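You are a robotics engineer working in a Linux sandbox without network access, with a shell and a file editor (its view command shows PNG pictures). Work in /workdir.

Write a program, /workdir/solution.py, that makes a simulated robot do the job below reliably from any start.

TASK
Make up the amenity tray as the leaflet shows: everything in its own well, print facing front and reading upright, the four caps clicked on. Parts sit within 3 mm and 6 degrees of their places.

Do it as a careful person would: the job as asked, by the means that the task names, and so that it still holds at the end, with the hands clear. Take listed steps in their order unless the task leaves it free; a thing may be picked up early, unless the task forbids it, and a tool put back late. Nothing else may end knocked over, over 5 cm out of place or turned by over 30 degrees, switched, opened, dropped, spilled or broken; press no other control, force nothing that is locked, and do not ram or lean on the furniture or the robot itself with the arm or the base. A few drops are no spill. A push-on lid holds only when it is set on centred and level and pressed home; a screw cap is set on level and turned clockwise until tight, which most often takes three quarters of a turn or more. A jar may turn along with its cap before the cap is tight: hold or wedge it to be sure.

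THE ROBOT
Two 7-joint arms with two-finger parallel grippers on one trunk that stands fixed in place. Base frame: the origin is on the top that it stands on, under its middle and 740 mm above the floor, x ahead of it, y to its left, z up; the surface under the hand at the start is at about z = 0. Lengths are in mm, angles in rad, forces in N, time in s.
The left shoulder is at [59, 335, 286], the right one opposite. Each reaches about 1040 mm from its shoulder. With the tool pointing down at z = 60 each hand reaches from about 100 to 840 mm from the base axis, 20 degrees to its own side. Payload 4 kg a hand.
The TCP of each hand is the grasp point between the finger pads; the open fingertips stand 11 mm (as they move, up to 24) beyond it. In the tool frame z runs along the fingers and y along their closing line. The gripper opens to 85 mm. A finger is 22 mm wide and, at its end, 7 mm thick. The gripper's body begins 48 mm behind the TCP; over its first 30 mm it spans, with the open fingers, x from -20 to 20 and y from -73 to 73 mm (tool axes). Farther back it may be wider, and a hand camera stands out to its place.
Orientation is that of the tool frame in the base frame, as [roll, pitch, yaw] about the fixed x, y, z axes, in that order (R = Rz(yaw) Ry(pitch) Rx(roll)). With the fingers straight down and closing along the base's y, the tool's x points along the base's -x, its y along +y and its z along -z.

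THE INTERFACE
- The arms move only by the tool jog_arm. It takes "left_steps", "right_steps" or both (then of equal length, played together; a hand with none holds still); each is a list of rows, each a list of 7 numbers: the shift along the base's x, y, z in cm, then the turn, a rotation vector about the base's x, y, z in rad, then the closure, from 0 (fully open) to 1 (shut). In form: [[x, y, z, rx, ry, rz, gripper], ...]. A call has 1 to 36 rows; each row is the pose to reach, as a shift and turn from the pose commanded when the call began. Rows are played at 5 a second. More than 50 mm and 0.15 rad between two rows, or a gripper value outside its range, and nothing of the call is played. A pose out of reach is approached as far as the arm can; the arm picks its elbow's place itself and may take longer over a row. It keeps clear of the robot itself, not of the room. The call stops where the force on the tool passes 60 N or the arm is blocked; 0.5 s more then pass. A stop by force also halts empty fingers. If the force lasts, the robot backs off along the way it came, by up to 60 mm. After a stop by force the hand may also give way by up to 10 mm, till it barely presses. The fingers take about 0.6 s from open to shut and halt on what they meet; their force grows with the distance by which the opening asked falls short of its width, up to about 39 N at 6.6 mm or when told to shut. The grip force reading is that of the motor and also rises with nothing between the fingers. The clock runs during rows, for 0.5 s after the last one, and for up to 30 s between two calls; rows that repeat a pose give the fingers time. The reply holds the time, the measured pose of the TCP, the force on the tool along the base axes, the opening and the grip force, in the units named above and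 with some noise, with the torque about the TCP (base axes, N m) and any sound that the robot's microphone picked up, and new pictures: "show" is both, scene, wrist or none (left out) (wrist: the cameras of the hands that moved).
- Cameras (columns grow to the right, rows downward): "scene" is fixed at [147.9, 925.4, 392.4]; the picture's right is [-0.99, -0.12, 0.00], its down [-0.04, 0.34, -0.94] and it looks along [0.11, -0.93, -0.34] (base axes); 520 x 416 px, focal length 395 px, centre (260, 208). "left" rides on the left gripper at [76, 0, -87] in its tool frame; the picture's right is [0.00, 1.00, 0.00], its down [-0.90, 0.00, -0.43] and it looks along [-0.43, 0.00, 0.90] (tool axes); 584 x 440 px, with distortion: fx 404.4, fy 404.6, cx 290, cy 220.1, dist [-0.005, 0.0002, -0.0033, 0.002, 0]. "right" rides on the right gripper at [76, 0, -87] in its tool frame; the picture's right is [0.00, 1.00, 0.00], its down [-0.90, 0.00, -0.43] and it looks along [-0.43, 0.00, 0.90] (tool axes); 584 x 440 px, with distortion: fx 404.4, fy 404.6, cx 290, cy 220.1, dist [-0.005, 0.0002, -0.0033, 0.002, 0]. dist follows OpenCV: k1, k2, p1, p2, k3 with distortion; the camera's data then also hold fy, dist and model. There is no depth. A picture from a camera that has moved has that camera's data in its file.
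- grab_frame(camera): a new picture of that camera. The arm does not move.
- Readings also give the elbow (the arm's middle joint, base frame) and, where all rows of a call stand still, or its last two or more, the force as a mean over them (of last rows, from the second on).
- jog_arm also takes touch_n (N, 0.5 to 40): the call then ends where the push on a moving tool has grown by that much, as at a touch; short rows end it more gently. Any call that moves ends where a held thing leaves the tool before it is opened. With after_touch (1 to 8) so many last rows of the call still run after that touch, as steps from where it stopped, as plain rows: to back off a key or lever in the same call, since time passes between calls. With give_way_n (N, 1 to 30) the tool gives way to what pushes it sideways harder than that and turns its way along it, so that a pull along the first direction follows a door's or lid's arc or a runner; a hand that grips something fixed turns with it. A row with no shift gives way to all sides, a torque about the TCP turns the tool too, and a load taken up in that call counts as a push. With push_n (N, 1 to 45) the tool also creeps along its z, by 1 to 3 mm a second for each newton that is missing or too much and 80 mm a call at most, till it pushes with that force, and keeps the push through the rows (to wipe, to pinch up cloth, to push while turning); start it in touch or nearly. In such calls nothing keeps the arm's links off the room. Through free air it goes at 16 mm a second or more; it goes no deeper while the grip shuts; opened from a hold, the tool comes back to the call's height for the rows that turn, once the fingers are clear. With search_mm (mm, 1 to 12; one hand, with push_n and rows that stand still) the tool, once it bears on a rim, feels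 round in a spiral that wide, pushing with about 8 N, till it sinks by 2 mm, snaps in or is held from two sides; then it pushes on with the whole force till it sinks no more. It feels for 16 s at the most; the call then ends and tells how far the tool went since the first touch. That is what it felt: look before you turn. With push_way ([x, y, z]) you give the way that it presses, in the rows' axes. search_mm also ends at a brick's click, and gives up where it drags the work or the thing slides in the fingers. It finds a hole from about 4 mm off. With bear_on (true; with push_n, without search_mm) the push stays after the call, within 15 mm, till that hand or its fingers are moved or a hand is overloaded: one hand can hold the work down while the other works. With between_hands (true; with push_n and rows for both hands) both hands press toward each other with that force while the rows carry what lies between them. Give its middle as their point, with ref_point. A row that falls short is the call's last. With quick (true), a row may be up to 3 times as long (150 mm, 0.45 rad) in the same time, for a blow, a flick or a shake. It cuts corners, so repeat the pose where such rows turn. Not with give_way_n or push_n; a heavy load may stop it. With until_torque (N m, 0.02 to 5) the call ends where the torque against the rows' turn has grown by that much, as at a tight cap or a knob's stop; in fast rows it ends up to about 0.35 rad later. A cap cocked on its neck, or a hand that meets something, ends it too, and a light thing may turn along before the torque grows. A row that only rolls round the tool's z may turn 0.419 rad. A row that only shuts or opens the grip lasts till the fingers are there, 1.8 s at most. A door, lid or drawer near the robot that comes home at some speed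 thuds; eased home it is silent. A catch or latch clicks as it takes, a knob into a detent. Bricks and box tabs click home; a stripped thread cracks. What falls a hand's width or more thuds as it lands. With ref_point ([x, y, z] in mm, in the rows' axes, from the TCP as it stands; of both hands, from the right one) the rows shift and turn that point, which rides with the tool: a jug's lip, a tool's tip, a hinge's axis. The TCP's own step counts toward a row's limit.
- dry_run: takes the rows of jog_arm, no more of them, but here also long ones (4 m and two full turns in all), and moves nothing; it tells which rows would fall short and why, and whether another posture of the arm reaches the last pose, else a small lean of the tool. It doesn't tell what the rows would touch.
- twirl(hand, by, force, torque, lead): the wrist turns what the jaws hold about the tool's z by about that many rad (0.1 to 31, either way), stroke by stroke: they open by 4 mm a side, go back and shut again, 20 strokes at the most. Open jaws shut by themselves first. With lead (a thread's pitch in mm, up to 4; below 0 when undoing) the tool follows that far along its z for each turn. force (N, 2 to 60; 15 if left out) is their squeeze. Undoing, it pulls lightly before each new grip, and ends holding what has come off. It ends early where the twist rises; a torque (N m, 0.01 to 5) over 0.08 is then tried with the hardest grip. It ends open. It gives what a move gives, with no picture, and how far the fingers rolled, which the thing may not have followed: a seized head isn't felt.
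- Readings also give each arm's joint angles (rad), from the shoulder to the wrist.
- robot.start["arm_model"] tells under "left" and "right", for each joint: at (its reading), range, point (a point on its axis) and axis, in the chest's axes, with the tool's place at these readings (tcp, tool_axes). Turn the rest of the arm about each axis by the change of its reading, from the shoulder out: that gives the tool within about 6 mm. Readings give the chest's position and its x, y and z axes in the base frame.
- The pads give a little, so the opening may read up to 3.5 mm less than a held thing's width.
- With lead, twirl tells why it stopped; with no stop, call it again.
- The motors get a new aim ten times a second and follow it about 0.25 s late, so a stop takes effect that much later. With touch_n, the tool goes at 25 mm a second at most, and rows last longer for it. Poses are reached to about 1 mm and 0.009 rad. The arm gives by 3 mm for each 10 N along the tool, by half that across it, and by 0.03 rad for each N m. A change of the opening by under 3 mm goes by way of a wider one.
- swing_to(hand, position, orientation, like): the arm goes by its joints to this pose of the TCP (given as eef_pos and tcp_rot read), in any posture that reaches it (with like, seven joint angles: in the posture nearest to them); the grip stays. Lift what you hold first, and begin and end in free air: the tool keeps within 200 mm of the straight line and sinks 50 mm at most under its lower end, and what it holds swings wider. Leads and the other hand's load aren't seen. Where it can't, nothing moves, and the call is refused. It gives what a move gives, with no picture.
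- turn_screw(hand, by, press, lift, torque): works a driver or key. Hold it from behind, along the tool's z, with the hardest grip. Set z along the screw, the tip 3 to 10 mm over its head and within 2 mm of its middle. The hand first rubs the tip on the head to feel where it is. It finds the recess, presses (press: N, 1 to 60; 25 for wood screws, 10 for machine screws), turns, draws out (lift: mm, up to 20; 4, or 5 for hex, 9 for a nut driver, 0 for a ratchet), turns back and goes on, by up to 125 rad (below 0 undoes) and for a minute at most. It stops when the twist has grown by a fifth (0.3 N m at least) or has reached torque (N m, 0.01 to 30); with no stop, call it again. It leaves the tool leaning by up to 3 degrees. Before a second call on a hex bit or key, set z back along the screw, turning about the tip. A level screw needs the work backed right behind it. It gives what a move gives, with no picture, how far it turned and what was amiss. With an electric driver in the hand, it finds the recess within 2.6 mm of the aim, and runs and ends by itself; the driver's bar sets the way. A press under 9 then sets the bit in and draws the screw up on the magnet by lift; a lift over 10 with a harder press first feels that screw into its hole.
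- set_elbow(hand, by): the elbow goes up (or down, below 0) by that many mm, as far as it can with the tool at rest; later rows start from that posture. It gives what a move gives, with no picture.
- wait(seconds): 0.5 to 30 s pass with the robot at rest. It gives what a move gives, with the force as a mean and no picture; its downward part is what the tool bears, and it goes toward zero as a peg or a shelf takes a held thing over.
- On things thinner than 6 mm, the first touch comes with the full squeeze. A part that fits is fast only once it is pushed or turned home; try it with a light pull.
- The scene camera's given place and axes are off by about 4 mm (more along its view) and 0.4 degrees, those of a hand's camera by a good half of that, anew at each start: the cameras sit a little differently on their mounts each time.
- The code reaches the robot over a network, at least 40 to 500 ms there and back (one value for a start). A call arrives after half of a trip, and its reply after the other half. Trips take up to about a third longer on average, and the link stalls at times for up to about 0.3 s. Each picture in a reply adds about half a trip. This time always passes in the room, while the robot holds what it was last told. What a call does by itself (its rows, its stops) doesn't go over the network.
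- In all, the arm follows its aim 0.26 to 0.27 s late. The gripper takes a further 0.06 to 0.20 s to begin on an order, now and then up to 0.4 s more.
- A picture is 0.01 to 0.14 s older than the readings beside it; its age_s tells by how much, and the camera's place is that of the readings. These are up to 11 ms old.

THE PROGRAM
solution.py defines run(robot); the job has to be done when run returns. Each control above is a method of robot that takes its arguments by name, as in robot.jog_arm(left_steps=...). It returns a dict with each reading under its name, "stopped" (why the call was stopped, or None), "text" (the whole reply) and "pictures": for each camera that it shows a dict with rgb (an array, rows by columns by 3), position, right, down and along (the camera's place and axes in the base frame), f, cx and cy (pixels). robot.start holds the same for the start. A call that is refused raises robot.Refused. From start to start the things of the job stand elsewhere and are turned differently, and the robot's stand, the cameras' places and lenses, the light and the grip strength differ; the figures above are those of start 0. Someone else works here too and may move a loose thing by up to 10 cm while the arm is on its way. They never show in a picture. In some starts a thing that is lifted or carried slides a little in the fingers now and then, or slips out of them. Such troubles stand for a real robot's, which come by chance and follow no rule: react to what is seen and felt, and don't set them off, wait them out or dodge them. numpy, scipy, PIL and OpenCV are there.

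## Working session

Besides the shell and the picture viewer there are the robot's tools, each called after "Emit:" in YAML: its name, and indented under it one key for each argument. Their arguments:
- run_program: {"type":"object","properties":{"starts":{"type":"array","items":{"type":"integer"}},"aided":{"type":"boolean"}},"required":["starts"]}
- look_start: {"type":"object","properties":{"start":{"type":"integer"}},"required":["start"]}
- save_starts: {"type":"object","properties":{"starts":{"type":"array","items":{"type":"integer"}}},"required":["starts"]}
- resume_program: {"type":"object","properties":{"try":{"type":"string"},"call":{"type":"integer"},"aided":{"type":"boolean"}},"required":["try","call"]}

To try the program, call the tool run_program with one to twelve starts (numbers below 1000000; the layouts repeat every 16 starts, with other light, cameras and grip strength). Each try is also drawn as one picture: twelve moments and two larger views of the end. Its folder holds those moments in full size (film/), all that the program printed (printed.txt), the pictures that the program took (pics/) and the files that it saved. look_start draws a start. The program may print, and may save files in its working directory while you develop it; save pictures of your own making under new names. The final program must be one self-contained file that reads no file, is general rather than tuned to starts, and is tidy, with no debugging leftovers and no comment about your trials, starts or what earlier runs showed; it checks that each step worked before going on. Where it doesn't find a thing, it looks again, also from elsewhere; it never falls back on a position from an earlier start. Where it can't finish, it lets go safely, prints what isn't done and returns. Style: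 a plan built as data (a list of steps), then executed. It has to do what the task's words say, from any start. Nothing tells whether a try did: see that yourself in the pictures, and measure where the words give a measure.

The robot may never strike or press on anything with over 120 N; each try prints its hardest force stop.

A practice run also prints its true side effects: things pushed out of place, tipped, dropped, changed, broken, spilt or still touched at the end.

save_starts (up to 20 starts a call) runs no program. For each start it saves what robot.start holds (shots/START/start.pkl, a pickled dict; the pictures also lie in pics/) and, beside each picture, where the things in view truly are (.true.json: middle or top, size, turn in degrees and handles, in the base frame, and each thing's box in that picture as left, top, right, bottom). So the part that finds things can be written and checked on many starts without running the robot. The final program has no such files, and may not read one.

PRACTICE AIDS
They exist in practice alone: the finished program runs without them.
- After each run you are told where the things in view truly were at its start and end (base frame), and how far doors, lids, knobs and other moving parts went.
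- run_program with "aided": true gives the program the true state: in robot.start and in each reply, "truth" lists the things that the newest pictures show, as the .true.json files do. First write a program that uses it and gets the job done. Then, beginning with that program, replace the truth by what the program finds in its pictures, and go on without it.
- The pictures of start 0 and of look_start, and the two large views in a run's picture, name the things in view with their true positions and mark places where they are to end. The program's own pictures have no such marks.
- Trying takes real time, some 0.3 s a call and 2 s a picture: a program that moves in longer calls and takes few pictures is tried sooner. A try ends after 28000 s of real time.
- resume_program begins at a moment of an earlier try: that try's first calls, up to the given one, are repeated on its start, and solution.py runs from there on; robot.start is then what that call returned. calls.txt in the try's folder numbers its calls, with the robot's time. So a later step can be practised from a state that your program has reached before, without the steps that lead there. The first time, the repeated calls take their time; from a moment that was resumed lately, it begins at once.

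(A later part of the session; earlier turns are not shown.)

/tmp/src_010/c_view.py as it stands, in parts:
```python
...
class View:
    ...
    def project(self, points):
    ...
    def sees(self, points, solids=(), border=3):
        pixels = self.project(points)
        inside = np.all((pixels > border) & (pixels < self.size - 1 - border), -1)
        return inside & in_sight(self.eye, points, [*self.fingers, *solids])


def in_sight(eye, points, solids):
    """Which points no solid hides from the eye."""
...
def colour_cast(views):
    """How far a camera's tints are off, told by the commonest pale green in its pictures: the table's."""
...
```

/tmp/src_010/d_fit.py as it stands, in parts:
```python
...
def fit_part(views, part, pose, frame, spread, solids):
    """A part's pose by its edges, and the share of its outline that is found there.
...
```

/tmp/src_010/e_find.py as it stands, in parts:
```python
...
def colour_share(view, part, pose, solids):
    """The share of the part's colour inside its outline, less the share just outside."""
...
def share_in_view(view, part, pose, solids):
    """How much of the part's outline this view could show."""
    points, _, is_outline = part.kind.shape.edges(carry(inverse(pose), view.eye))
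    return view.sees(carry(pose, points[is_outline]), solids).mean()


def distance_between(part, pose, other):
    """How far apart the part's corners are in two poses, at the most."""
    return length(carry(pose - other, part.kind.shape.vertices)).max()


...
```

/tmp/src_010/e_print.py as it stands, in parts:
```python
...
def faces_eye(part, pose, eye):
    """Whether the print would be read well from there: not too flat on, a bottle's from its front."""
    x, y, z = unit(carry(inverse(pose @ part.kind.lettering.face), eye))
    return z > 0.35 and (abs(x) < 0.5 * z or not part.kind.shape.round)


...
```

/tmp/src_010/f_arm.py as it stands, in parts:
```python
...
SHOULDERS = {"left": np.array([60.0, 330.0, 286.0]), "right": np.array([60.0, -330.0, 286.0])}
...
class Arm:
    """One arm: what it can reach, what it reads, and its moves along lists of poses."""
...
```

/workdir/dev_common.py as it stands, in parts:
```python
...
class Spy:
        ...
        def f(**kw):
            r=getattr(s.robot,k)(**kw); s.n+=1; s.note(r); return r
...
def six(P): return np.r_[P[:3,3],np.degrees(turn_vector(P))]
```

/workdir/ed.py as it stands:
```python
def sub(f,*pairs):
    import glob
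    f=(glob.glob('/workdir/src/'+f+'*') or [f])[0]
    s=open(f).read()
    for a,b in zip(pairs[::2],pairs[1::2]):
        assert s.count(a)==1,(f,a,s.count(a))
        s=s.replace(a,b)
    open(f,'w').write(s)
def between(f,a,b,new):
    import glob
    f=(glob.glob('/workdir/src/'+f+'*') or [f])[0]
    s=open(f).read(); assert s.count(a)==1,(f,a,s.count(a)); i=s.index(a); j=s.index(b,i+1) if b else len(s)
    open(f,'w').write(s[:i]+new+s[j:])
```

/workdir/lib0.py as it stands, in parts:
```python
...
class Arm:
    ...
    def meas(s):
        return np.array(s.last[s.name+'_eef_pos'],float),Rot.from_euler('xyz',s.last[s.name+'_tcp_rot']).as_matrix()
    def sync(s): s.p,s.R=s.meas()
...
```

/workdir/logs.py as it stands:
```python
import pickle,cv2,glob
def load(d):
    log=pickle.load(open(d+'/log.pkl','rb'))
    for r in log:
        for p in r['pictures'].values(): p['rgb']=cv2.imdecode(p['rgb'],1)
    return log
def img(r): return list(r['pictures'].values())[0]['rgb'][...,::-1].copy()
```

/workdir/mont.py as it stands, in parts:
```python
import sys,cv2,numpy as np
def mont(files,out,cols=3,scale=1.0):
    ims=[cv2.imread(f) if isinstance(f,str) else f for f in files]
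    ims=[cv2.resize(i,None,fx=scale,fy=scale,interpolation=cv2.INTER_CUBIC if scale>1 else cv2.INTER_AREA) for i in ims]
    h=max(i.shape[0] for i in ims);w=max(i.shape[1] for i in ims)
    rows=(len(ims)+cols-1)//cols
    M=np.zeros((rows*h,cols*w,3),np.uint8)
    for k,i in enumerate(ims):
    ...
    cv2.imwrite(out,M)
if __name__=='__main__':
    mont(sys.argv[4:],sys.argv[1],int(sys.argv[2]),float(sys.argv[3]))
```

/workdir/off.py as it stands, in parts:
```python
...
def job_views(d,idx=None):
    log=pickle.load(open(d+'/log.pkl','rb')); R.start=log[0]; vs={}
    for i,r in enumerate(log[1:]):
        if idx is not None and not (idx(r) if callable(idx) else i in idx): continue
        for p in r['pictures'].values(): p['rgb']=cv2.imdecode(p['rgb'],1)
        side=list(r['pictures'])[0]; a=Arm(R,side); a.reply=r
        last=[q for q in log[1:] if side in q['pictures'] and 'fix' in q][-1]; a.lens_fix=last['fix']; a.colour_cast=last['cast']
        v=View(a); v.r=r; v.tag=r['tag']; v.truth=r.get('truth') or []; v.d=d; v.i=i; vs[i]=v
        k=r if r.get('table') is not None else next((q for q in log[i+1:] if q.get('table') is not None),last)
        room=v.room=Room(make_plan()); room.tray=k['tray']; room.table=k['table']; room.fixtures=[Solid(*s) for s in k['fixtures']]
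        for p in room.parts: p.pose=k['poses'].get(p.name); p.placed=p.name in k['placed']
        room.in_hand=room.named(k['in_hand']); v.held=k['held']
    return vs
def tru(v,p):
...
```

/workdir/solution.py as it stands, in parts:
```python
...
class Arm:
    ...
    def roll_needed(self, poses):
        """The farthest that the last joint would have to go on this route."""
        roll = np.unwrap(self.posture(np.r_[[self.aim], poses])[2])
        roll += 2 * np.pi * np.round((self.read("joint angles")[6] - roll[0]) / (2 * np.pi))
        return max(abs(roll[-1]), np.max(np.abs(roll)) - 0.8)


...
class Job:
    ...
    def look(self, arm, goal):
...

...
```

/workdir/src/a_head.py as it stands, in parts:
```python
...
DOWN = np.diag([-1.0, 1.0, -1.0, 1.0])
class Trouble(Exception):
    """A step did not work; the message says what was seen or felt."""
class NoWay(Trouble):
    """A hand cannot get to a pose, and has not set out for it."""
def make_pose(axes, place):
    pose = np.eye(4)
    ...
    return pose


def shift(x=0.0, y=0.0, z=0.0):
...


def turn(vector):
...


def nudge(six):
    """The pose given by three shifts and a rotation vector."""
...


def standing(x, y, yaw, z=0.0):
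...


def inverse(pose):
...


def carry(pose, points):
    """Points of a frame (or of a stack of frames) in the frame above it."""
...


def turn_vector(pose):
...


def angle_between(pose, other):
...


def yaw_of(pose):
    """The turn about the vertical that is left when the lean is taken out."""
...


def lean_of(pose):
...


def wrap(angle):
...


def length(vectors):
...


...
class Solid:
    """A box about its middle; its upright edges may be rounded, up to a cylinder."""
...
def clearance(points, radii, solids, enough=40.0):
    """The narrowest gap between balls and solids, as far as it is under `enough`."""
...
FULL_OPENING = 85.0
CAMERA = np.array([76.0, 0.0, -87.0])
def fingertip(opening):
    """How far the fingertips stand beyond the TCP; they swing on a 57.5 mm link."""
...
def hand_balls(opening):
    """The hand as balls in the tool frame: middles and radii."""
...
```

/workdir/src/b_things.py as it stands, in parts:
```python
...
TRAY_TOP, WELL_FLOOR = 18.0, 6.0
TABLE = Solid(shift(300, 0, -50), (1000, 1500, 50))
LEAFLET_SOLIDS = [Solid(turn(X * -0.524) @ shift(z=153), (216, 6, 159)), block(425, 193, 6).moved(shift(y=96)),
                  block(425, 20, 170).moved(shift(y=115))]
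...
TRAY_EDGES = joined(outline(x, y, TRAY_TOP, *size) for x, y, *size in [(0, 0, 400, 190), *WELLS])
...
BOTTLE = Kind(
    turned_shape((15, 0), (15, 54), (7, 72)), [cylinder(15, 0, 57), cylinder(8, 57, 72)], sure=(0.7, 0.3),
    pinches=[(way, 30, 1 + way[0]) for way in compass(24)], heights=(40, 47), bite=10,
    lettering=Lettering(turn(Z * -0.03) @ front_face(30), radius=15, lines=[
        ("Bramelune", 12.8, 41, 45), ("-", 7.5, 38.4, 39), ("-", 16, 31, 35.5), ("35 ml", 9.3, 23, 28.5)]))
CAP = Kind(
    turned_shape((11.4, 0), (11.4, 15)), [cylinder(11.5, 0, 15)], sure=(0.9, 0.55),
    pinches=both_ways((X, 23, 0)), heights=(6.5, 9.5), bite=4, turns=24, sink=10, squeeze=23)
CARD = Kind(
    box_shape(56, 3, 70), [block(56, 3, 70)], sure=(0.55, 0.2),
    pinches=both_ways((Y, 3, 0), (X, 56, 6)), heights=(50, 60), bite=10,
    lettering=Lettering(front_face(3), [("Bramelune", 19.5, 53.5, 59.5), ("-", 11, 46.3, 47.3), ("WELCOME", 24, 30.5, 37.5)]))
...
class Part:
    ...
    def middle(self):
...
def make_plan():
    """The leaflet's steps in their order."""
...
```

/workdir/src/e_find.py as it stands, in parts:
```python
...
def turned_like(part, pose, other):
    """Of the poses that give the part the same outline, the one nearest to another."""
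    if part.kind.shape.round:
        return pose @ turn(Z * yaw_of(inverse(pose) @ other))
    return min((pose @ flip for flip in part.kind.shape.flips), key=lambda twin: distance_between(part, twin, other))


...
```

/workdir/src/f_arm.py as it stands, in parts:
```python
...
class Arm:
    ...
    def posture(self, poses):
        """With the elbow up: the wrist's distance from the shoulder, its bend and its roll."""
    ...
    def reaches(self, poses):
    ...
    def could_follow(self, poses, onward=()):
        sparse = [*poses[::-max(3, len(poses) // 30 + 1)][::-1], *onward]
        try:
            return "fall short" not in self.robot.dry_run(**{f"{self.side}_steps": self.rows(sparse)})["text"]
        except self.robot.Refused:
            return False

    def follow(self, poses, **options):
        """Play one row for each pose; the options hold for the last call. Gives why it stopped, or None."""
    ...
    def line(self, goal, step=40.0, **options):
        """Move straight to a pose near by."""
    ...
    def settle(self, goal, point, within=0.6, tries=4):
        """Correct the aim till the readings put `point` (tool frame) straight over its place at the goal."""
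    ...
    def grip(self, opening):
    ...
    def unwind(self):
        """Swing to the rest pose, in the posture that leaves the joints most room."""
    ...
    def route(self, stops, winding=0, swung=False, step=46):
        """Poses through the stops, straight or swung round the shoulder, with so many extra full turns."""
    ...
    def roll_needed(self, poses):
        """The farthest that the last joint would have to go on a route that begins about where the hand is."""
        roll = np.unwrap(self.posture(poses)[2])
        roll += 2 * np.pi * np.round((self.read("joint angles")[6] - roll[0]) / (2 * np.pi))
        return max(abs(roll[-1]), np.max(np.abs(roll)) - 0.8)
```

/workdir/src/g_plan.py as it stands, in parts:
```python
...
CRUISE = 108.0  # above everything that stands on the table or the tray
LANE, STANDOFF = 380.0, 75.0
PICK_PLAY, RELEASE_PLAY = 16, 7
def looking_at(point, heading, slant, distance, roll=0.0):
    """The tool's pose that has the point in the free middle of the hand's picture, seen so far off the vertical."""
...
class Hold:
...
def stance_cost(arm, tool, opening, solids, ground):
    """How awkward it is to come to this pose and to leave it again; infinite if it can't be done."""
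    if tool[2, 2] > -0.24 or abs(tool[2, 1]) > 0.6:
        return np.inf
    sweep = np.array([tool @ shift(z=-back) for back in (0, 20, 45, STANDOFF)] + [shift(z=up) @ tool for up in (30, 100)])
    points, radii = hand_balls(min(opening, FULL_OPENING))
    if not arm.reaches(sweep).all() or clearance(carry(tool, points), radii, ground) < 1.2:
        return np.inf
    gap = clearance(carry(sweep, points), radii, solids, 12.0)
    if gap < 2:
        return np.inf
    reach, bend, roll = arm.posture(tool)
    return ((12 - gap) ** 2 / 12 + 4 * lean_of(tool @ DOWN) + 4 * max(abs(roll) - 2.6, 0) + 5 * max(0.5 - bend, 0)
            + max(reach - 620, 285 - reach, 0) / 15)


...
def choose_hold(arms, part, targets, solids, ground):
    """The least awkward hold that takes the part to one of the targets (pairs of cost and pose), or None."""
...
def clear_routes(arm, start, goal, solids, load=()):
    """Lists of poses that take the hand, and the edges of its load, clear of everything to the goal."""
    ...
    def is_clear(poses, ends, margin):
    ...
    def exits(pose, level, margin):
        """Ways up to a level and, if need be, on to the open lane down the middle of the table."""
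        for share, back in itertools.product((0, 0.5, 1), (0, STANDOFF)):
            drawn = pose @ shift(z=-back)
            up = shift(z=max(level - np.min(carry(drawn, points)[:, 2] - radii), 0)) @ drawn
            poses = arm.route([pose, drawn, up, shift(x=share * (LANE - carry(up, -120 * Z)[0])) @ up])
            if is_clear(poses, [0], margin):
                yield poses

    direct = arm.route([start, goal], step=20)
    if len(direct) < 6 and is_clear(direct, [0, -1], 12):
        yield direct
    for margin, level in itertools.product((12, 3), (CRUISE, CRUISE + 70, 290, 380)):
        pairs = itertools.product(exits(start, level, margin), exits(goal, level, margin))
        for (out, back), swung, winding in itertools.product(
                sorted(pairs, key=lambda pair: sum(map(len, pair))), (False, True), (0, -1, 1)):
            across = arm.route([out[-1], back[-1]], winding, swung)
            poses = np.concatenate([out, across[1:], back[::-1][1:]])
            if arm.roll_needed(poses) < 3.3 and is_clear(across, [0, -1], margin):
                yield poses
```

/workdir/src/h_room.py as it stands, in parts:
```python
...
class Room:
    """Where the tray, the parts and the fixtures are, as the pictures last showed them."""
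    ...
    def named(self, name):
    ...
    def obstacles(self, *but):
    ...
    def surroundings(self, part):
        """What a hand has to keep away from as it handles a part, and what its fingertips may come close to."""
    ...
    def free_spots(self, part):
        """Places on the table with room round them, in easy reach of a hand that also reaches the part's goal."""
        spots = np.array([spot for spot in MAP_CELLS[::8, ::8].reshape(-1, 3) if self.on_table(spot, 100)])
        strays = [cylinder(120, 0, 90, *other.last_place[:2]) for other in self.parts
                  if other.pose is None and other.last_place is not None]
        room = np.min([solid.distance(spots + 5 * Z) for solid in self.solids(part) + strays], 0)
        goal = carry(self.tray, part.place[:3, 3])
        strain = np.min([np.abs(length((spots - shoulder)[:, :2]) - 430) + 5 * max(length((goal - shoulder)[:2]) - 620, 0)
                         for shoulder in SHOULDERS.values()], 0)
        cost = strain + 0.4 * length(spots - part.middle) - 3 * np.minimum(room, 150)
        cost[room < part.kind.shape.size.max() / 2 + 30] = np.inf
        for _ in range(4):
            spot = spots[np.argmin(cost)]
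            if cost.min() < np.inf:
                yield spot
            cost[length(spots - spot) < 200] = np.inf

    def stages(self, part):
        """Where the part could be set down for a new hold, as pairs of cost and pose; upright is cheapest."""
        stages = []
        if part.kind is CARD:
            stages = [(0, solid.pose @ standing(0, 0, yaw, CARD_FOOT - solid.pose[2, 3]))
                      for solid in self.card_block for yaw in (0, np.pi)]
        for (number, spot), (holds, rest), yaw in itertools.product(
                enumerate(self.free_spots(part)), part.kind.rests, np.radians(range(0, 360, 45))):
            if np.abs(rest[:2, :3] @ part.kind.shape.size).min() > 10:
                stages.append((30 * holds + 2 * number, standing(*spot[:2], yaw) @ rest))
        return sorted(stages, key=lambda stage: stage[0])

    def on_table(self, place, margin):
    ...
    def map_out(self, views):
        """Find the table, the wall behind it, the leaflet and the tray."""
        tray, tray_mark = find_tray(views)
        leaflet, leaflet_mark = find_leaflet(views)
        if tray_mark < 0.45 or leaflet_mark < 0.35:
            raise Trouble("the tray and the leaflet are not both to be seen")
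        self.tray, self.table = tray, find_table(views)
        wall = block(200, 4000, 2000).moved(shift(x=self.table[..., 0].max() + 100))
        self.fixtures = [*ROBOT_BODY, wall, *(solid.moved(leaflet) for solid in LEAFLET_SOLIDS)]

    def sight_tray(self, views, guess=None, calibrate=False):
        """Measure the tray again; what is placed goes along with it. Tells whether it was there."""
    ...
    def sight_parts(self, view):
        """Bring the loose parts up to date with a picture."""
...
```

```bash
cd /workdir && cat > src/i_job.py <<'E'
# ------------------------------------------------------------------ the job

# Where the left hand looks to see its half of the table (x, y, heading, slant); the right one mirrors it.
SURVEY = [(480, 130, 0.0, 0.2), (500, 520, 0.7, 0.2), (320, 440, 1.6, 0.1), (130, 600, 2.8, 0.25), (150, 140, 3.3, 0.3)]
# Looks at the tray that tell how the camera sits on the hand: heading, place along the tray, distance.
CALIBRATION = [(3.9, 0, 340), (3.0, -60, 240), (1.6, 60, 240), (0.6, -60, 330)]
ATTEMPTS = 12
PLACE_TOLERANCE, TURN_TOLERANCE = 3.0, np.radians(3.2)


class Job:
    """Carries out the plan, step by step, with one arm at work and the other one parked."""

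    def __init__(self, robot, plan):
        self.plan, self.room = plan, Room(plan)
        self.arms = [Arm(robot, side) for side in SHOULDERS]
        self.arm = self.arms[0]
        self.view = None
        self.held = None  # the pose of the part in the hand, in the tool frame

    # -------------------------------------------------------------- moving

    def routes(self, arm, start, goal, part):
        load = () if part is None else carry(self.held, part.kind.shape.points[::5])
        return clear_routes(arm, start, goal, [TABLE, *self.room.solids(part)], load)

    def travel(self, arm, goal, look=False, onward=()):
        """Take a hand to a pose by a clear route, such that it can go on from there to the onward poses."""
        if arm is not self.arm or arm.twist > 2.0 and goal is not arm.rest:
            self.park()
            self.arm = arm
        routes = itertools.islice(self.routes(arm, arm.aim, goal, self.room.in_hand), 6)
        poses = next((poses for poses in routes if arm.could_follow(poses, onward)), None)
        if poses is None:
            raise NoWay(f"the {arm.side} hand has no clear way")
        stopped = arm.follow([*poses, goal, goal], show="wrist") if look else arm.follow(poses)
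        if stopped:
            raise Trouble(stopped)
        if look:
            self.view = View(arm)
        return self.view

    def park(self):
        arm = self.arm
        try:
            self.travel(arm, arm.rest)
        except NoWay:
            arm.line(shift(z=max(arm.rest[2, 3] - arm.aim[2, 3], 0)) @ arm.aim)
        if arm.twist > 0.8 or length((arm.aim - arm.rest)[:3, 3]) > 20:
            arm.unwind()

    # -------------------------------------------------------------- looking

    def look_from(self, point, stances, suits):
        """Look at a point from the first of these tool poses that is free and whose eye suits."""
        solids = [TABLE, *self.room.solids()]
        points, radii = hand_balls(FULL_OPENING)
        ways = ((arm, pose) for pose in stances for arm in sorted(self.arms, key=lambda arm: arm is not self.arm)
                if arm.outward * point[1] > -250 and arm.reaches(pose) and suits(carry(pose, CAMERA))
                and clearance(carry(pose, points), radii, solids) > 20
                and next(self.routes(arm, arm.aim, pose, None), None) is not None)
        for arm, pose in itertools.islice(ways, 6):
            with suppress(NoWay):
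                self.room.sight_parts(self.travel(arm, pose, look=True))
                return True
        return False

    def look_at(self, point, heading, distance):
        """Look at a point from above and a little from one side, if a hand can."""
        stances = (looking_at(point, heading + aside, slant, distance + more, roll)
                   for slant, more, aside, roll in itertools.product(
                       (0.45, 0.25, 0.05), (0, 90), (0, 0.5, -0.5), (0, 1.5, -1.5, np.pi)))
        return self.look_from(point, stances, lambda eye: in_sight(eye, point[None], self.room.fixtures).all())

    def look_at_print(self, part):
        face = part.pose @ part.kind.lettering.face
        spots, solids = carry(part.pose, part.kind.lettering.spots[::6, ::6]), self.room.solids(part)
        front = np.arctan2(part.pose[1, 1] - face[1, 2], part.pose[0, 1] - face[0, 2])
        stances = (looking_at(face[:3, 3], front + aside, slant, distance, roll)
                   for aside, roll, slant, distance in itertools.product(
                       (0, 0.35, -0.35, 0.8, -0.8, 2.2, -2.2), (0, 1.2, -1.2, np.pi), (0.7, 0.55, 0.42), (250, 310, 380)))
        return self.look_from(part.middle, stances,
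                              lambda eye: faces_eye(part, part.pose, eye) and in_sight(eye, spots, solids).mean() > 0.75)

    def survey_views(self, distance=510):
        for arm, (x, y, heading, slant) in itertools.product(self.arms, SURVEY):
            with suppress(NoWay):
                yield self.travel(arm, looking_at((x, y * arm.outward, 0), heading * arm.outward, slant, distance), look=True)

    def survey(self):
        """Look over the whole table, calibrate both cameras on the tray, and find the parts."""
        for self.arm in self.arms:
            self.arm.line(shift(z=max(370 - self.arm.aim[2, 3], 0)) @ self.arm.aim)
            self.park()
        for distance in (510, 560, 470):
            views = list(self.survey_views(distance))
            for arm in self.arms:
                arm.colour_cast = colour_cast([view for view in views if view.arm is arm])
            if self.room.map_out(views) and all(self.calibrate(arm) for arm in self.arms[::-1]):
                for view in views:
                    self.room.sight_parts(view)
                return
        raise Trouble("the tray and the leaflet were not both found")

    def calibrate(self, arm):
        views = []
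        for heading, along, distance in CALIBRATION:
            point = carry(self.room.tray, np.array([along * arm.outward, 0, TRAY_TOP]))
            with suppress(NoWay):
                views.append(self.travel(arm, looking_at(point, heading * arm.outward, 0.36, distance), look=True))
        return len(views) > 1 and self.room.sight_tray(views, calibrate=True)

    def search(self, part):
        """Look for a part from above where it was last seen, then all over the table."""
        if part.last_place is not None:
            for heading in (0.0, 2.1, -2.1):
                if self.look_at(part.last_place, heading, 400) and part.in_view:
                    return
        for view in self.survey_views():
            self.room.sight_parts(view)
            if part.in_view:
                return
        raise Trouble("it is nowhere to be seen")

    def read(self, part):
        """Find out which way the print faces, going round the part if need be."""
        for _ in range(5):
            if not self.look_at_print(part):
                part.pose = part.pose @ turn(Z * (2.4 if part.kind.shape.round else np.pi))
                continue
            if not part.in_view:
                raise Trouble("it is no longer where it was")
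            pose, mark = read_print(self.view, part, self.room.solids(part))
            part.pose = pose if mark > 0.25 else part.pose @ turn(Z * (2.4 if part.kind.shape.round else np.pi))
            if mark > 0.4 and faces_eye(part, pose, self.view.eye):
                part.print_seen = True
                return

    # -------------------------------------------------------------- handling

    def plan_hold(self, part):
        """A hold that takes the part to its goal or, failing that, to where it can be taken anew."""
        room, goal = self.room, self.room.goal(part)
        known = part.print_seen or not part.kind.lettering
        hold = (known and choose_hold(self.arms, part, [(0, goal)], *room.surroundings(part))
                or choose_hold(self.arms, part, room.stages(part), *room.surroundings(part)))
        if hold is None:
            raise Trouble("no hand can get at it")
        return hold, hold.target is goal

    def pick(self, part, hold):
        """Take hold of the part, once the pictures show that it is still there, and lift it."""
        room, arm, kind = self.room, hold.arm, part.kind
        planned, was_read, tool = part.pose, part.print_seen, part.pose @ hold.first
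        self.held = inverse(hold.last)
        if next(self.routes(arm, shift(z=LIFT) @ tool, shift(z=LIFT) @ hold.target @ hold.last, part), None) is None:
            raise NoWay(f"the {arm.side} hand would have no clear way with it")
        room.sight_parts(self.travel(arm, tool @ shift(z=-STANDOFF), look=True, onward=[tool]))
        if not part.in_view or distance_between(part, part.pose, planned) > 10 or part.print_seen != was_read:
            raise Trouble("it is no longer where it was")
        tool = part.pose @ hold.first
        if stance_cost(arm, tool, hold.width + PICK_PLAY, *room.surroundings(part)) == np.inf:
            raise Trouble("something is in the way")
        arm.opening = min(hold.width + PICK_PLAY, FULL_OPENING)
        arm.follow([tool @ shift(z=-STANDOFF)] * 2)
        if arm.line(tool, touch_n=5) and length((arm.pose - tool)[:3, 3]) > 3:
            raise Trouble("the fingers did not get to it")
        arm.settle(tool, Z * fingertip(hold.width), within=0.9)
        arm.follow([arm.aim], show="wrist")
        self.view = View(arm)
        sighting(self.view, part, part.pose, room.solids(part), 1.5)
        off = inverse(arm.pose) @ tool
        arm.grip(hold.width - kind.squeeze)
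        if not arm.grips_something or abs(arm.read("width") - hold.width + 0.5) > 3:
            raise Trouble(f"the fingers closed to {arm.read('width')} mm")
        self.held = nudge([off[0, 3], 0, off[2, 3], 0, turn_vector(off)[1], 0]) @ self.held
        room.in_hand = part
        stopped = arm.line(shift(z=LIFT) @ arm.aim, step=10)
        if stopped:
            raise Trouble(stopped)

    def measure_load(self, part):
        """See how the part now sits in the fingers."""
        view = self.view
        across = view.tool[:3, 1]
        pinch = standing(0, 0, np.arctan2(-across[0], across[1]))
        pinch[:3, 3] = carry(view.tool, Z * (fingertip(view.opening) - part.kind.bite))
        pose, support = fit_part([view], part, view.tool @ self.held, pinch, (0.6, 0.4, 3, 0.003, 0.03, 0.004), [])
        self.held = inverse(view.tool) @ pose

    def set_down(self, part, stage=None):
        """Carry the part over its goal or a stage, lower it till it sits, and let go."""
        arm, room = self.arm, self.room

        def goal(up=0.0):
            return shift(z=up) @ (room.goal(part) if stage is None else stage) @ inverse(self.held)

        for _ in range(3):
            self.travel(arm, goal(LIFT), look=True, onward=[goal()])
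            if not arm.grips_something:
                raise Trouble("it has left the fingers")
            self.measure_load(part)
            part.pose = arm.pose @ self.held
            room.sight_tray([self.view])
            arm.line(goal(part.kind.sink + 5))
            arm.settle(goal(part.kind.sink + 5), self.held[:3, 3])
            if self.lower(part, goal(), click=part.kind is CAP and stage is None):
                part.pose = goal() @ self.held
                part.last_place = part.middle
                return self.let_go()
            arm.line(shift(z=10) @ arm.aim)
        raise Trouble("it does not go in")

    def lower(self, part, goal, click):
        """Go down to the first touch, feel for the way in if it bears on a rim, and click a cap on."""
        arm = self.arm

        def is_in():
            return (arm.pose @ self.held - goal @ self.held)[2, 3] < 0.45 * part.kind.sink

        arm.heard = ""
        arm.line(shift(z=-4) @ goal, step=2.5, touch_n=3)
        if arm.grips_something and not is_in():
            arm.follow([arm.aim] * 3, push_n=8, search_mm=3, push_way=[0, 0, -1])
            if part.kind is BOTTLE and is_in():
                arm.line(arm.pose @ self.held @ turn(Z * yaw_of(goal @ inverse(arm.pose))) @ inverse(self.held))
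        for push in (28, 40):
            if click and arm.grips_something and is_in() and "snap" not in arm.heard:
                arm.follow([arm.aim] * 8, push_n=push, push_way=[0, 0, -1])
                arm.aim = arm.pose
        if not arm.grips_something:
            raise Trouble("it has left the fingers")
        return is_in() and ("snap" in arm.heard or not click)

    def let_go(self):
        """Open the fingers a little, draw them back, and look."""
        arm = self.arm
        arm.grip(arm.read("width") + RELEASE_PLAY)
        self.room.in_hand = None
        arm.line(arm.aim @ shift(z=-STANDOFF), step=25)
        arm.opening = FULL_OPENING
        arm.follow([arm.aim] * 3, show="wrist")
        self.view = View(arm)

    def check(self, part):
        """See that the part sits in its place, with its print to the front."""
        room = self.room
        part.pose, part.placed = room.goal(part), True
        if part.kind.lettering and not faces_eye(part, part.pose, self.view.eye):
            self.look_at_print(part)
        room.sight_tray([self.view])
        solids = room.solids(part, room.named(part.rests_on) if part.kind is CAP else None)
        part.pose, mark = sighting(self.view, part, part.pose, solids, 1.0)
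        if part.kind.lettering:
            part.pose, _ = read_print(self.view, part, solids)

    def recover(self, part):
        arm = self.arm
        if self.room.in_hand:
            raise RuntimeError("trouble with a part in the hand")
        if arm.opening < FULL_OPENING:
            self.let_go()
            self.room.sight_parts(self.view)

    def do(self, part):
        """One step of the plan."""
        for attempt in range(ATTEMPTS):
            hold = None
            try:
                if part.pose is None or attempt and not part.in_view:
                    self.search(part)
                if part.kind.lettering and not part.print_seen:
                    self.read(part)
                hold, to_goal = self.plan_hold(part)
                self.pick(part, hold)
                self.set_down(part, None if to_goal else hold.target)
                if to_goal:
                    return self.check(part)
                self.room.sight_parts(self.view)
            except Trouble as trouble:
                print(f"{part.name}: {trouble}")
                part.failed_holds += [hold] if hold else []
                self.recover(part)
        raise Trouble(f"the {part.name} could not be put in its place")

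    def run(self):
        self.survey()
        for part in self.plan:
            self.do(part)
        self.park()


def run(robot):
    Job(robot, make_plan()).run()
E
cat > /tmp/e.py <<'E'
exec(open('ed.py').read())
sub('h_','''            raise Trouble("the tray and the leaflet are not both to be seen")
''','''            return False
''','''for solid in LEAFLET_SOLIDS)]
''','''for solid in LEAFLET_SOLIDS)]
        return True
''','the leaflet and the tray."""','the leaflet and the tray. Tells whether they were all seen."""')
sub('e_find','key=lambda twin: distance_between(part, twin, other))','key=lambda twin: angle_between(twin, other))')
E
python3 /tmp/e.py
cat > sim.py <<'E'
"""planning-only harness: perfect arms, perfect vision"""
exec(open('off.py').read())
import collections
ROOMS=pickle.load(open('rooms.pkl','rb'))
class Fake:
    class Refused(Exception): pass
    def __init__(s): s.state={}; s.rows=0; s.w={'left':85,'right':85}; s.roll={'left':2.,'right':2.}; s.P={k:standing(330,np.sign(v[1])*600,np.sign(v[1])*1.9,330)@DOWN for k,v in SHOULDERS.items()}; s.start=s.reply()
    def reply(s,stopped=None):
        r=dict(stopped=stopped,text='',heard='snap')
        for k,P in s.P.items(): r.update({k+'_eef_pos':P[:3,3],k+'_tcp_rot':Rotation.from_matrix(P[:3,:3]).as_euler('xyz'),k+'_width':s.w[k],k+'_joint angles':[0]*6+[s.roll[k]]})
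        return r
    def dry_run(s,**k): return s.reply()
    def swing_to(s,hand,**k): s.swings=getattr(s,'swings',0)+1; a=[a for a in s.job.arms if a.side==hand][0]; s.P[hand]=a.rest; s.roll[hand]=2; LOG.append('SWING'); return s.reply()
    def jog_arm(s,**k):
        side='left' if 'left_steps' in k else 'right'; P0=s.P[side]; a=[a for a in s.job.arms if a.side==side][0]; last=P0
        for row in k[side+'_steps']:
            P=make_pose((turn(row[3:6])@P0)[:3,:3],P0[:3,3]+np.array(row[:3])*10); s.rows+=1
            if length((P-last)[:3,3])>50 or angle_between(P,last)>.15: LOG.append('REFUSED %.1f %.3f'%(length((P-last)[:3,3]),angle_between(P,last)))
            s.roll[side]+=wrap(a.posture(P)[2]-s.roll[side]); last=P
        if k.get('touch_n')==3: P=shift(z=4)@P
        s.P[side]=P; s.w[side]=max(85*(1-row[6]),s.hw if side==s.hs else 0)
        return s.reply('touch' if k.get('touch_n')==3 else None)
class View:
    def __init__(s,arm): s.eye=carry(arm.pose,CAMERA)
def _sp(room,v):
    for p in room.parts: p.in_view=True
Room.sight_parts=_sp; Room.sight_tray=lambda *a,**k:True; Job.measure_load=lambda *a:None
def sighting(v,p,pose,*a): return pose,1.5
def read_print(v,p,*a): return p.pose,0.8
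def _read(j,p):
    if p.kind.shape.round and lean_of(p.pose)>.5: return
    p.print_seen=j.look_at_print(p) or not p.kind.shape.round
    if not p.print_seen: LOG.append(p.name+' unreadable')
Job.read=_read
def _check(j,p):
    p.pose,p.placed=j.room.goal(p),True
    if p.kind.lettering and not faces_eye(p,p.pose,j.view.eye) and not j.look_at_print(p): LOG.append(p.name+' uncheckable')
Job.check=_check
_pk=Job.pick
def _pick(j,p,h): j.arm.robot.hw=h.width; j.arm.robot.hs=h.arm.side; LEAN.append(max(lean_of(p.pose@h.first@DOWN),lean_of(h.target@h.last@DOWN))); _pk(j,p,h)
Job.pick=_pick
_ph=Job.plan_hold
def _plan(j,p):
    t=time.time(); h,g=_ph(j,p)
    if not g: LOG.append('%s at %s up %s -> stage %s up %s %s leans %d %d (%.0fs)'%(p.name,p.middle[:2].round(),p.pose[2,:3].round(1),carry(h.target,p.kind.shape.middle)[:2].round(),h.target[2,:3].round(),h.arm.side,np.degrees(lean_of(p.pose@h.first@DOWN)),np.degrees(lean_of(h.target@h.last@DOWN)),time.time()-t))
    return h,g
Job.plan_hold=_plan
_print=print
def print(*a): LOG.append(' '.join(map(str,a)))
def make(k,rng=None):
    d=ROOMS[k]; f=Fake(); f.hw=0; f.hs=''; j=f.job=Job(f,make_plan()); r=j.room
    r.tray,r.table,r.fixtures,r.card_block=d['tray'],d['table'],[Solid(*s) for s in d['fixtures']],[Solid(*s) for s in d['block']]
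    for p in r.parts: p.pose=d['poses'][p.name]
    for p in r.parts:
        if rng is None or p.kind is CARD: continue
        for i in range(50):
            m=rng.random()<.3
            P=shift(*rng.uniform(-70,70,2)*m)@p.pose@turn(Z*(rng.uniform(-4,4) if m or p.kind.shape.round else np.pi*rng.integers(2)))
            if clearance(carry(P,p.kind.shape.points),0,r.solids(p))>(15 if m else 0) and r.on_table(P[:3,3],40): p.pose=P; break
    for p in r.parts: p.last_place=p.middle
    return j
if __name__=='__main__' and sys.argv[0].endswith('sim.py'):
    for seed in map(int,sys.argv[1].split(',')):
        for k in sys.argv[2:] or ROOMS:
            LOG=[]; LEAN=[]; t=time.time(); j=make(k,np.random.default_rng(seed))
            for p in j.plan:
                try: j.do(p)
                except (Trouble,RuntimeError) as e: LOG.append('FAIL %s %r'%(p.middle.round(),e)); j.room.in_hand=None; p.pose,p.placed=j.room.goal(p),True
            _print(seed,k,'%.0fs'%(time.time()-t),'rows',j.arm.robot.rows,'leans',''.join(str(int(round(l/.2618))) for l in LEAN),dict(collections.Counter(LOG)),flush=True)
E
export OMP_NUM_THREADS=1; (timeout 550 python3 sim.py 0 > /tmp/o0 2>&1 &) ; timeout 550 python3 sim.py 1; cat /tmp/o0
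```

```text
Traceback (most recent call last):
  File "/workdir/sim.py", line 67, in <module>
    try: j.do(p)
         ~~~~^^^
  File "/workdir/src/i_job.py", line 275, in do
    self.pick(part, hold)
    ~~~~~~~~~^^^^^^^^^^^^
  File "/workdir/sim.py", line 40, in _pick
    def _pick(j,p,h): j.arm.robot.hw=h.width; j.arm.robot.hs=h.arm.side; LEAN.append(max(lean_of(p.pose@h.first@DOWN),lean_of(h.target@h.last@DOWN))); _pk(j,p,h)
                                                                                                                                                       ~~~^^^^^^^
  File "/workdir/src/i_job.py", line 156, in pick
    if next(self.routes(arm, shift(z=LIFT) @ tool, shift(z=LIFT) @ hold.target @ hold.last, part), None) is None:
                                     ^^^^
NameError: name 'LIFT' is not definedTraceback (most recent call last):
  File "/workdir/sim.py", line 67, in <module>
    try: j.do(p)
         ~~~~^^^
  File "/workdir/src/i_job.py", line 275, in do
    self.pick(part, hold)
    ~~~~~~~~~^^^^^^^^^^^^
  File "/workdir/sim.py", line 40, in _pick
    def _pick(j,p,h): j.arm.robot.hw=h.width; j.arm.robot.hs=h.arm.side; LEAN.append(max(lean_of(p.pose@h.first@DOWN),lean_of(h.target@h.last@DOWN))); _pk(j,p,h)
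                                                                                                                                                       ~~~^^^^^^^
  File "/workdir/src/i_job.py", line 156, in pick
    if next(self.routes(arm, shift(z=LIFT) @ tool, shift(z=LIFT) @ hold.target @ hold.last, part), None) is None:
                                     ^^^^
NameError: name 'LIFT' is not defined
```

```bash
cd /workdir && python3 - <<'E'
exec(open('ed.py').read())
sub('g_','LANE, STANDOFF = 380.0, 75.0','LANE, STANDOFF, LIFT = 380.0, 75.0, 26.0','product((12, 3), (CRUISE','product((12, 1.5), (CRUISE')
sub('f_','''on a route that begins about where the hand is."""
        roll = np.unwrap(self.posture(poses)[2])
        roll += 2 * np.pi * np.round((self.read("joint angles")[6] - roll[0]) / (2 * np.pi))
''','''on this route."""
        roll = np.unwrap(self.posture(poses)[2])
        if np.allclose(poses[0], self.aim):
            roll += 2 * np.pi * np.round((self.read("joint angles")[6] - roll[0]) / (2 * np.pi))
''')
E
export OMP_NUM_THREADS=1; (timeout 550 python3 sim.py 0 > /tmp/o0 2>&1 &) ; timeout 550 python3 sim.py 1; cat /tmp/o0
```

```text
1 0 13s rows 1552 leans 00000011000011011 {}
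1 2 14s rows 1676 leans 00000120002101001 {}
1 3 14s rows 1591 leans 100000010000300110 {'white dental kit at [184. 331.] up [0. 0. 1.] -> stage [476. 440.] up [0. 0. 1.] left leans 45 45 (0s)': 1}
1 4 13s rows 1743 leans 01001011000000000 {}
1 5 14s rows 1551 leans 020011110000010300 {'shower cap box at [ 159. -375.] up [0. 0. 1.] -> stage [ 444. -520.] up [0. 0. 1.] right leans 45 45 (0s)': 1}
1 6 14s rows 1598 leans 00300011000001141 {}
1 7 15s rows 1630 leans 00020000000100101 {}
1 8 17s rows 1761 leans 00001100001000020 {}
1 1 14s rows 1692 leans 02001010000001001 {}
1 10 16s rows 1858 leans 0000000000000310112 {'shower cap box at [ 226. -641.] up [0. 0. 1.] -> stage [ 252. -712.] up [0. 0. 1.] right leans 0 0 (0s)': 1, 'cotton pads box at [ 643. -532.] up [0. 0. 1.] -> stage [ 444. -616.] up [0. 0. 1.] right leans 14 14 (0s)': 1}
1 12 13s rows 1649 leans 11200011000010000 {}
1 15 15s rows 1675 leans 00010200001001112 {}
0 0 15s rows 1672 leans 000001210000301010 {'white dental kit at [176. 372.] up [0. 0. 1.] -> stage [476. 440.] up [0. 0. 1.] left leans 45 45 (0s)': 1}
0 2 14s rows 1663 leans 00000220002101011 {}
0 3 14s rows 1408 leans 10000101000030110 {}
0 4 14s rows 1763 leans 02000011000000000 {}
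0 5 15s rows 1664 leans 0120011110000010301 {'shampoo: the left hand would have no clear way with it': 1, 'shower cap box at [ 140. -418.] up [0. 0. 1.] -> stage [ 380. -616.] up [0. 0. 1.] right leans 45 45 (0s)': 1}
0 6 14s rows 1913 leans 002000110000011212 {'shower cap box at [ 137. -428.] up [0. 0. 1.] -> stage [ 188. -744.] up [0. 0. 1.] right leans 30 30 (0s)': 1}
0 7 15s rows 1643 leans 00020000000100101 {}
0 8 14s rows 1773 leans 00001200001000014 {}
0 1 14s rows 1708 leans 01001010000001001 {}
0 10 33s rows 1627 leans 01001000011221100000000011112 {'body lotion: the right hand has no clear way': 12, "FAIL [ 90. 183.  36.] Trouble('the body lotion could not be put in its place')": 1, 'SWING': 1, 'cotton pads box at [ 643. -532.] up [0. 0. 1.] -> stage [ 444. -616.] up [0. 0. 1.] right leans 14 14 (0s)': 1}
```

```bash
cd /workdir && cat > /tmp/d.py <<'E'
exec(open('sim.py').read())
LOG=[];LEAN=[]
for k,n in (('10',3),('5',0)):
    j=make(k,np.random.default_rng(0))
    for p in j.plan[:n]: j.do(p)
    p=j.plan[n]; j.read(p); h,g=j.plan_hold(p); arm=h.arm; tool=p.pose@h.first
    _print(arm.side,six(tool@DOWN),arm.posture(tool),'from',six(arm.aim@DOWN))
    pts,rad=hand_balls(85); S=[TABLE,*j.room.solids(p)]
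    for back,up,dx in ((0,0,0),(0,26,0),(0,100,0),(75,0,0),(75,30,0),(150,0,0),(75,30,50),(75,30,100),(75,30,150),(75,30,-50),(75,30,-100)):
        P=shift(dx,0,up)@tool@shift(z=-back); g=[clearance(carry(P,pts),rad,[s]) for s in S]
        _print(back,up,dx,np.array(arm.posture(P)),np.argmin(g),min(g))
E
python3 /tmp/d.py
```

```text
right [ 89.96 182.83  53.54   0.     0.    46.33] (np.float64(519.4474952673137), np.float64(0.7750550610298429), np.float64(2.4377902824123887)) from [-33.13 242.26 197.55  29.41 -30.25 -97.35]
0 0 0 [519.45   0.78   2.44] 3 26.190891002959916
0 26 0 [523.94   0.84   2.44] 3 24.60550136313809
0 100 0 [543.35   1.02   2.44] 3 13.901215769241816
75 0 0 [535.73   0.96   2.44] 3 14.591757714841037
75 30 0 [545.     1.03   2.44] 3 13.901215769241816
150 0 0 [561.64   1.15   2.44] 3 13.901215769241816
75 30 50 [550.02   1.04   2.53] 3 20.198793284468124
75 30 100 [559.48   1.06   2.63] 0 40.0
75 30 150 [573.16   1.09   2.72] 0 40.0
75 30 -50 [544.55   1.03   2.34] 3 17.845413986397404
75 30 -100 [548.67   1.04   2.24] 3 25.447916471458313
left [ 671.1   281.84   53.54   -0.     -0.   -146.61] (np.float64(617.8152037748542), np.float64(1.0214253573431509), np.float64(-0.6614540731508592)) from [ 663.45  348.21  169.21   17.51  -34.05 -172.97]
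0 0 0 [617.82   1.02  -0.66] 8 12.603687604168954
0 26 0 [621.59   1.07  -0.66] 8 12.603687604168954
0 100 0 [638.05   1.24  -0.66] 9 10.489820274961257
75 0 0 [631.57   1.18  -0.66] 8 12.603687604168954
75 30 0 [639.45   1.25  -0.66] 9 8.070735194339953
150 0 0 [653.69   1.37  -0.66] 9 -4.417295037058919
75 30 50 [687.39   1.42  -0.66] 8 -37.396312395831046
75 30 100 [735.61   1.82  -0.65] 8 -87.39631239583105
75 30 150 [784.05   1.81  -0.65] 8 -120.06622508305998
75 30 -50 [591.85   1.13  -0.67] 9 -3.9125596355032144
75 30 -100 [544.68   1.03  -0.68] 9 20.95500913021643
```

```bash
cd /workdir && python3 - <<'E'
exec(open('ed.py').read())
between('g_','''        """Ways up to a level and''','''    direct = arm.route''','''        """Ways up to a level and, if need be, aside and on to the open lane down the middle of the table."""
        for share, aside in itertools.product((0, 0.5, 1), (0, 90, -90)):
            for back in (0, STANDOFF):
                drawn = pose @ shift(z=-back)
                up = shift(z=max(level - np.min(carry(drawn, points)[:, 2] - radii), 0)) @ drawn
                across = share * (LANE - carry(up, -120 * Z)[0])
                poses = arm.route([pose, drawn, up, shift(y=aside) @ up, shift(across, aside) @ up])
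                if is_clear(poses, [0], margin):
                    yield poses
                    break

''')
between('i_','    def routes(self','    def park(','''    def routes(self, arm, start, goal, part=None):
        load = () if part is None else carry(self.held, part.kind.shape.points[::5])
        return clear_routes(arm, start, goal, [TABLE, *self.room.solids(part)], load)

    def has_route(self, arm, start, goal, part=None):
        return next(self.routes(arm, start, goal, part), None) is not None

    def travel(self, arm, goal, look=False, onward=()):
        """Take a hand to a pose by a clear route, such that it can go on from there to the onward poses."""
        def route():
            routes = itertools.islice(self.routes(arm, arm.aim, goal, self.room.in_hand), 0, 15, 3)
            return next((list(poses) for poses in routes if arm.could_follow(poses, onward)), None)

        poses = arm is self.arm and (goal is arm.rest or arm.twist < 2.0) and route()
        if not poses and goal is not arm.rest:
            self.park()
            self.arm = arm
            poses = route()
        if not poses:
            raise NoWay(f"the {arm.side} hand has no clear way")
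        stopped = arm.follow([*poses, goal, goal], show="wrist") if look else arm.follow(poses)
        if stopped:
            raise Trouble(stopped)
        if look:
            self.view = View(arm)
        return self.view

''')
sub('i_','''> 20
                and next(self.routes(arm, arm.aim, pose, None), None) is not None)''','''> 20 and self.has_route(arm, arm.rest, pose))''',
'''        if next(self.routes(arm, shift(z=LIFT) @ tool, shift(z=LIFT) @ hold.target @ hold.last, part), None) is None:''',
'''        if not (self.has_route(arm, arm.rest, tool @ shift(z=-STANDOFF))
                and self.has_route(arm, shift(z=LIFT) @ tool, shift(z=LIFT) @ hold.target @ hold.last, part)):''',
'''        hold = (known and choose_hold(self.arms, part, [(0, goal)], *room.surroundings(part))
                or choose_hold(self.arms, part, room.stages(part), *room.surroundings(part)))
''','''        hold = choose_hold(self.arms, part, [(0, goal)] * known + room.stages(part), *room.surroundings(part))
''')
sub('h_','stages = [(0, solid.pose','stages = [(14, solid.pose','(30 * holds + 2 * number,','(14 + 30 * holds + 2 * number,')
E
export OMP_NUM_THREADS=1; (timeout 570 python3 sim.py 0,2 > /tmp/o0 2>&1 &) ; timeout 570 python3 sim.py 3,4 > /tmp/o1; cat /tmp/o0 /tmp/o1 | grep -v "{}" | sed 's/up \[0. 0. 1.\]//g'; cat /tmp/o0 /tmp/o1 | wc -l
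```

```text
0 0 17s rows 1671 leans 000001210000301010 {'white dental kit at [176. 372.]  -> stage [476. 440.]  left leans 45 45 (0s)': 1}
0 5 16s rows 1652 leans 020011110000010301 {'shower cap box at [ 140. -418.]  -> stage [ 380. -616.]  right leans 45 45 (0s)': 1}
0 6 17s rows 1918 leans 002000110000011212 {'shower cap box at [ 137. -428.]  -> stage [ 188. -744.]  right leans 30 30 (0s)': 1}
0 10 19s rows 1848 leans 010000000000011112 {'cotton pads box at [ 643. -532.]  -> stage [ 444. -616.]  right leans 14 14 (0s)': 1}
0 15 17s rows 1721 leans 0001020000101011113 {'white dental kit at [ 31. 152.]  -> stage [476. 216.]  left leans 14 14 (0s)': 1, 'cotton pads box at [ 544. -461.]  -> stage [ 444. -552.]  right leans 14 14 (0s)': 1}
2 3 15s rows 1504 leans 100000010000300120 {'white dental kit at [184. 331.]  -> stage [476. 440.]  left leans 45 45 (0s)': 1}
2 4 16s rows 1887 leans 201000012000000000 {'shampoo unreadable': 1, 'shampoo at [ 66. 221.]  -> stage [ 92. 152.]  left leans 30 30 (1s)': 1}
2 6 17s rows 2006 leans 0030000100000011211 {'bath gel at [130. 263.]  -> stage [476. 440.]  left leans 45 45 (1s)': 1, 'shower cap box at [ 151. -386.]  -> stage [ 188. -744.]  right leans 30 30 (0s)': 1}
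2 10 18s rows 1706 leans 000000000000031112 {'cotton pads box at [ 643. -532.]  -> stage [ 444. -616.]  right leans 14 14 (0s)': 1}
2 15 17s rows 1746 leans 000202000010101112 {'white dental kit at [ 31. 152.]  -> stage [476. 216.]  left leans 14 14 (0s)': 1}
3 0 17s rows 1655 leans 000000110000301011 {'white dental kit at [176. 372.]  -> stage [476. 440.]  left leans 45 45 (0s)': 1}
3 3 17s rows 1613 leans 100000010000300110 {'white dental kit at [184. 331.]  -> stage [476. 440.]  left leans 45 45 (0s)': 1}
3 6 17s rows 1792 leans 003000110000011211 {'shower cap box at [ 151. -386.]  -> stage [ 252. -712.]  right leans 30 30 (0s)': 1}
3 7 16s rows 1594 leans 000200000001001541 {'shower cap box: the right hand would have no clear way with it': 1}
3 15 17s rows 1865 leans 0001020000101111112 {'shower cap box at [ 119. -542.]  -> stage [ 156. -744.]  right leans 14 14 (0s)': 1, 'cotton pads box at [ 609. -444.]  -> stage [ 444. -552.]  right leans 14 14 (0s)': 1}
4 0 15s rows 1597 leans 000000210000301011 {'white dental kit at [176. 372.]  -> stage [476. 440.]  left leans 45 45 (0s)': 1}
4 3 15s rows 1485 leans 100000010000300010 {'white dental kit at [184. 331.]  -> stage [476. 440.]  left leans 45 45 (0s)': 1}
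4 6 15s rows 1708 leans 003000110000011312 {'shower cap box at [ 133. -407.]  -> stage [ 188. -744.]  right leans 45 45 (0s)': 1}
4 10 17s rows 1728 leans 000000000000031112 {'cotton pads box at [ 643. -532.]  -> stage [ 444. -616.]  right leans 14 14 (0s)': 1}
4 15 17s rows 1680 leans 000102000010111113 {'cotton pads box at [ 544. -461.]  -> stage [ 444. -552.]  right leans 14 14 (0s)': 1}
48
```

```bash
cd /workdir
python3 - <<'E'
exec(open('ed.py').read())
sub('g_','''    return ((12 - gap) ** 2 / 12 + 4 * lean_of(tool @ DOWN) + 4 * max(abs(roll) - 2.6, 0) + 5 * max(0.5 - bend, 0)
            + max(reach - 620, 285 - reach, 0) / 15)''','''    lean = lean_of(tool @ DOWN)
    return ((12 - gap) ** 2 / 12 + 4 * lean + 20 * max(lean - 0.8, 0) + 4 * max(abs(roll) - 2.6, 0)
            + 5 * max(0.5 - bend, 0) + max(reach - 620, 285 - reach, 0) / 15)''')
sub('h_','if self.on_table(spot, 100)])','if self.on_table(spot, 100) and spot[0] > 180])')
E
cat > /tmp/c.py <<'E'
exec(open('off.py').read())
res={}
for s in (0,2,4,5,6,7,8):
    vs=job_views('runs/010_start%d'%s,range(34))
    for v in vs.values():
        for p in v.room.parts[:4]:
            for P in tru(v,p):
                S=v.room.solids(p)
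                if P[2,3]<7 and share_in_view(v,p,P,S)>.7:
                    res.setdefault((p.name,'own'),[]).append(colour_share(v,p,P,S))
                    res.setdefault((p.name,'cream'),[]).append(colour_share(v,v.room.parts[1],P,S))
for k,x in res.items(): print(k,len(x),np.percentile(x,[0,3,10,50,90,97,100]))
v=job_views('runs/010_start6',[67,68])
ims=[]
for v in v.values():
    im=img(v.r); pts=carry(v.room.tray,TRAY_EDGES[0]); v.room.in_hand.pose=v.tool@v.held
    for q in v.project(pts[v.sees(pts,v.room.obstacles(),10)]): cv2.circle(im,tuple(q.astype(int)),1,(0,0,255),-1)
    ims.append(im)
mont(ims,'v/m.png',2)
E
python3 /tmp/c.py
```

```text
('shampoo', 'own') 83 [0.37 0.39 0.41 0.53 0.73 0.83 0.89]
('shampoo', 'cream') 83 [-0.44 -0.07 -0.04  0.09  0.31  0.42  0.45]
('conditioner', 'own') 78 [0.48 0.59 0.65 0.83 0.95 0.96 0.99]
('conditioner', 'cream') 78 [0.48 0.59 0.65 0.83 0.95 0.96 0.99]
('bath gel', 'own') 59 [0.47 0.49 0.52 0.7  0.87 0.95 0.95]
('bath gel', 'cream') 59 [-0.08 -0.03  0.    0.04  0.23  0.3   0.34]
('body lotion', 'own') 49 [0.36 0.38 0.4  0.61 0.81 0.87 0.88]
('body lotion', 'cream') 49 [-0.15 -0.1  -0.04  0.01  0.28  0.4   0.45]
```

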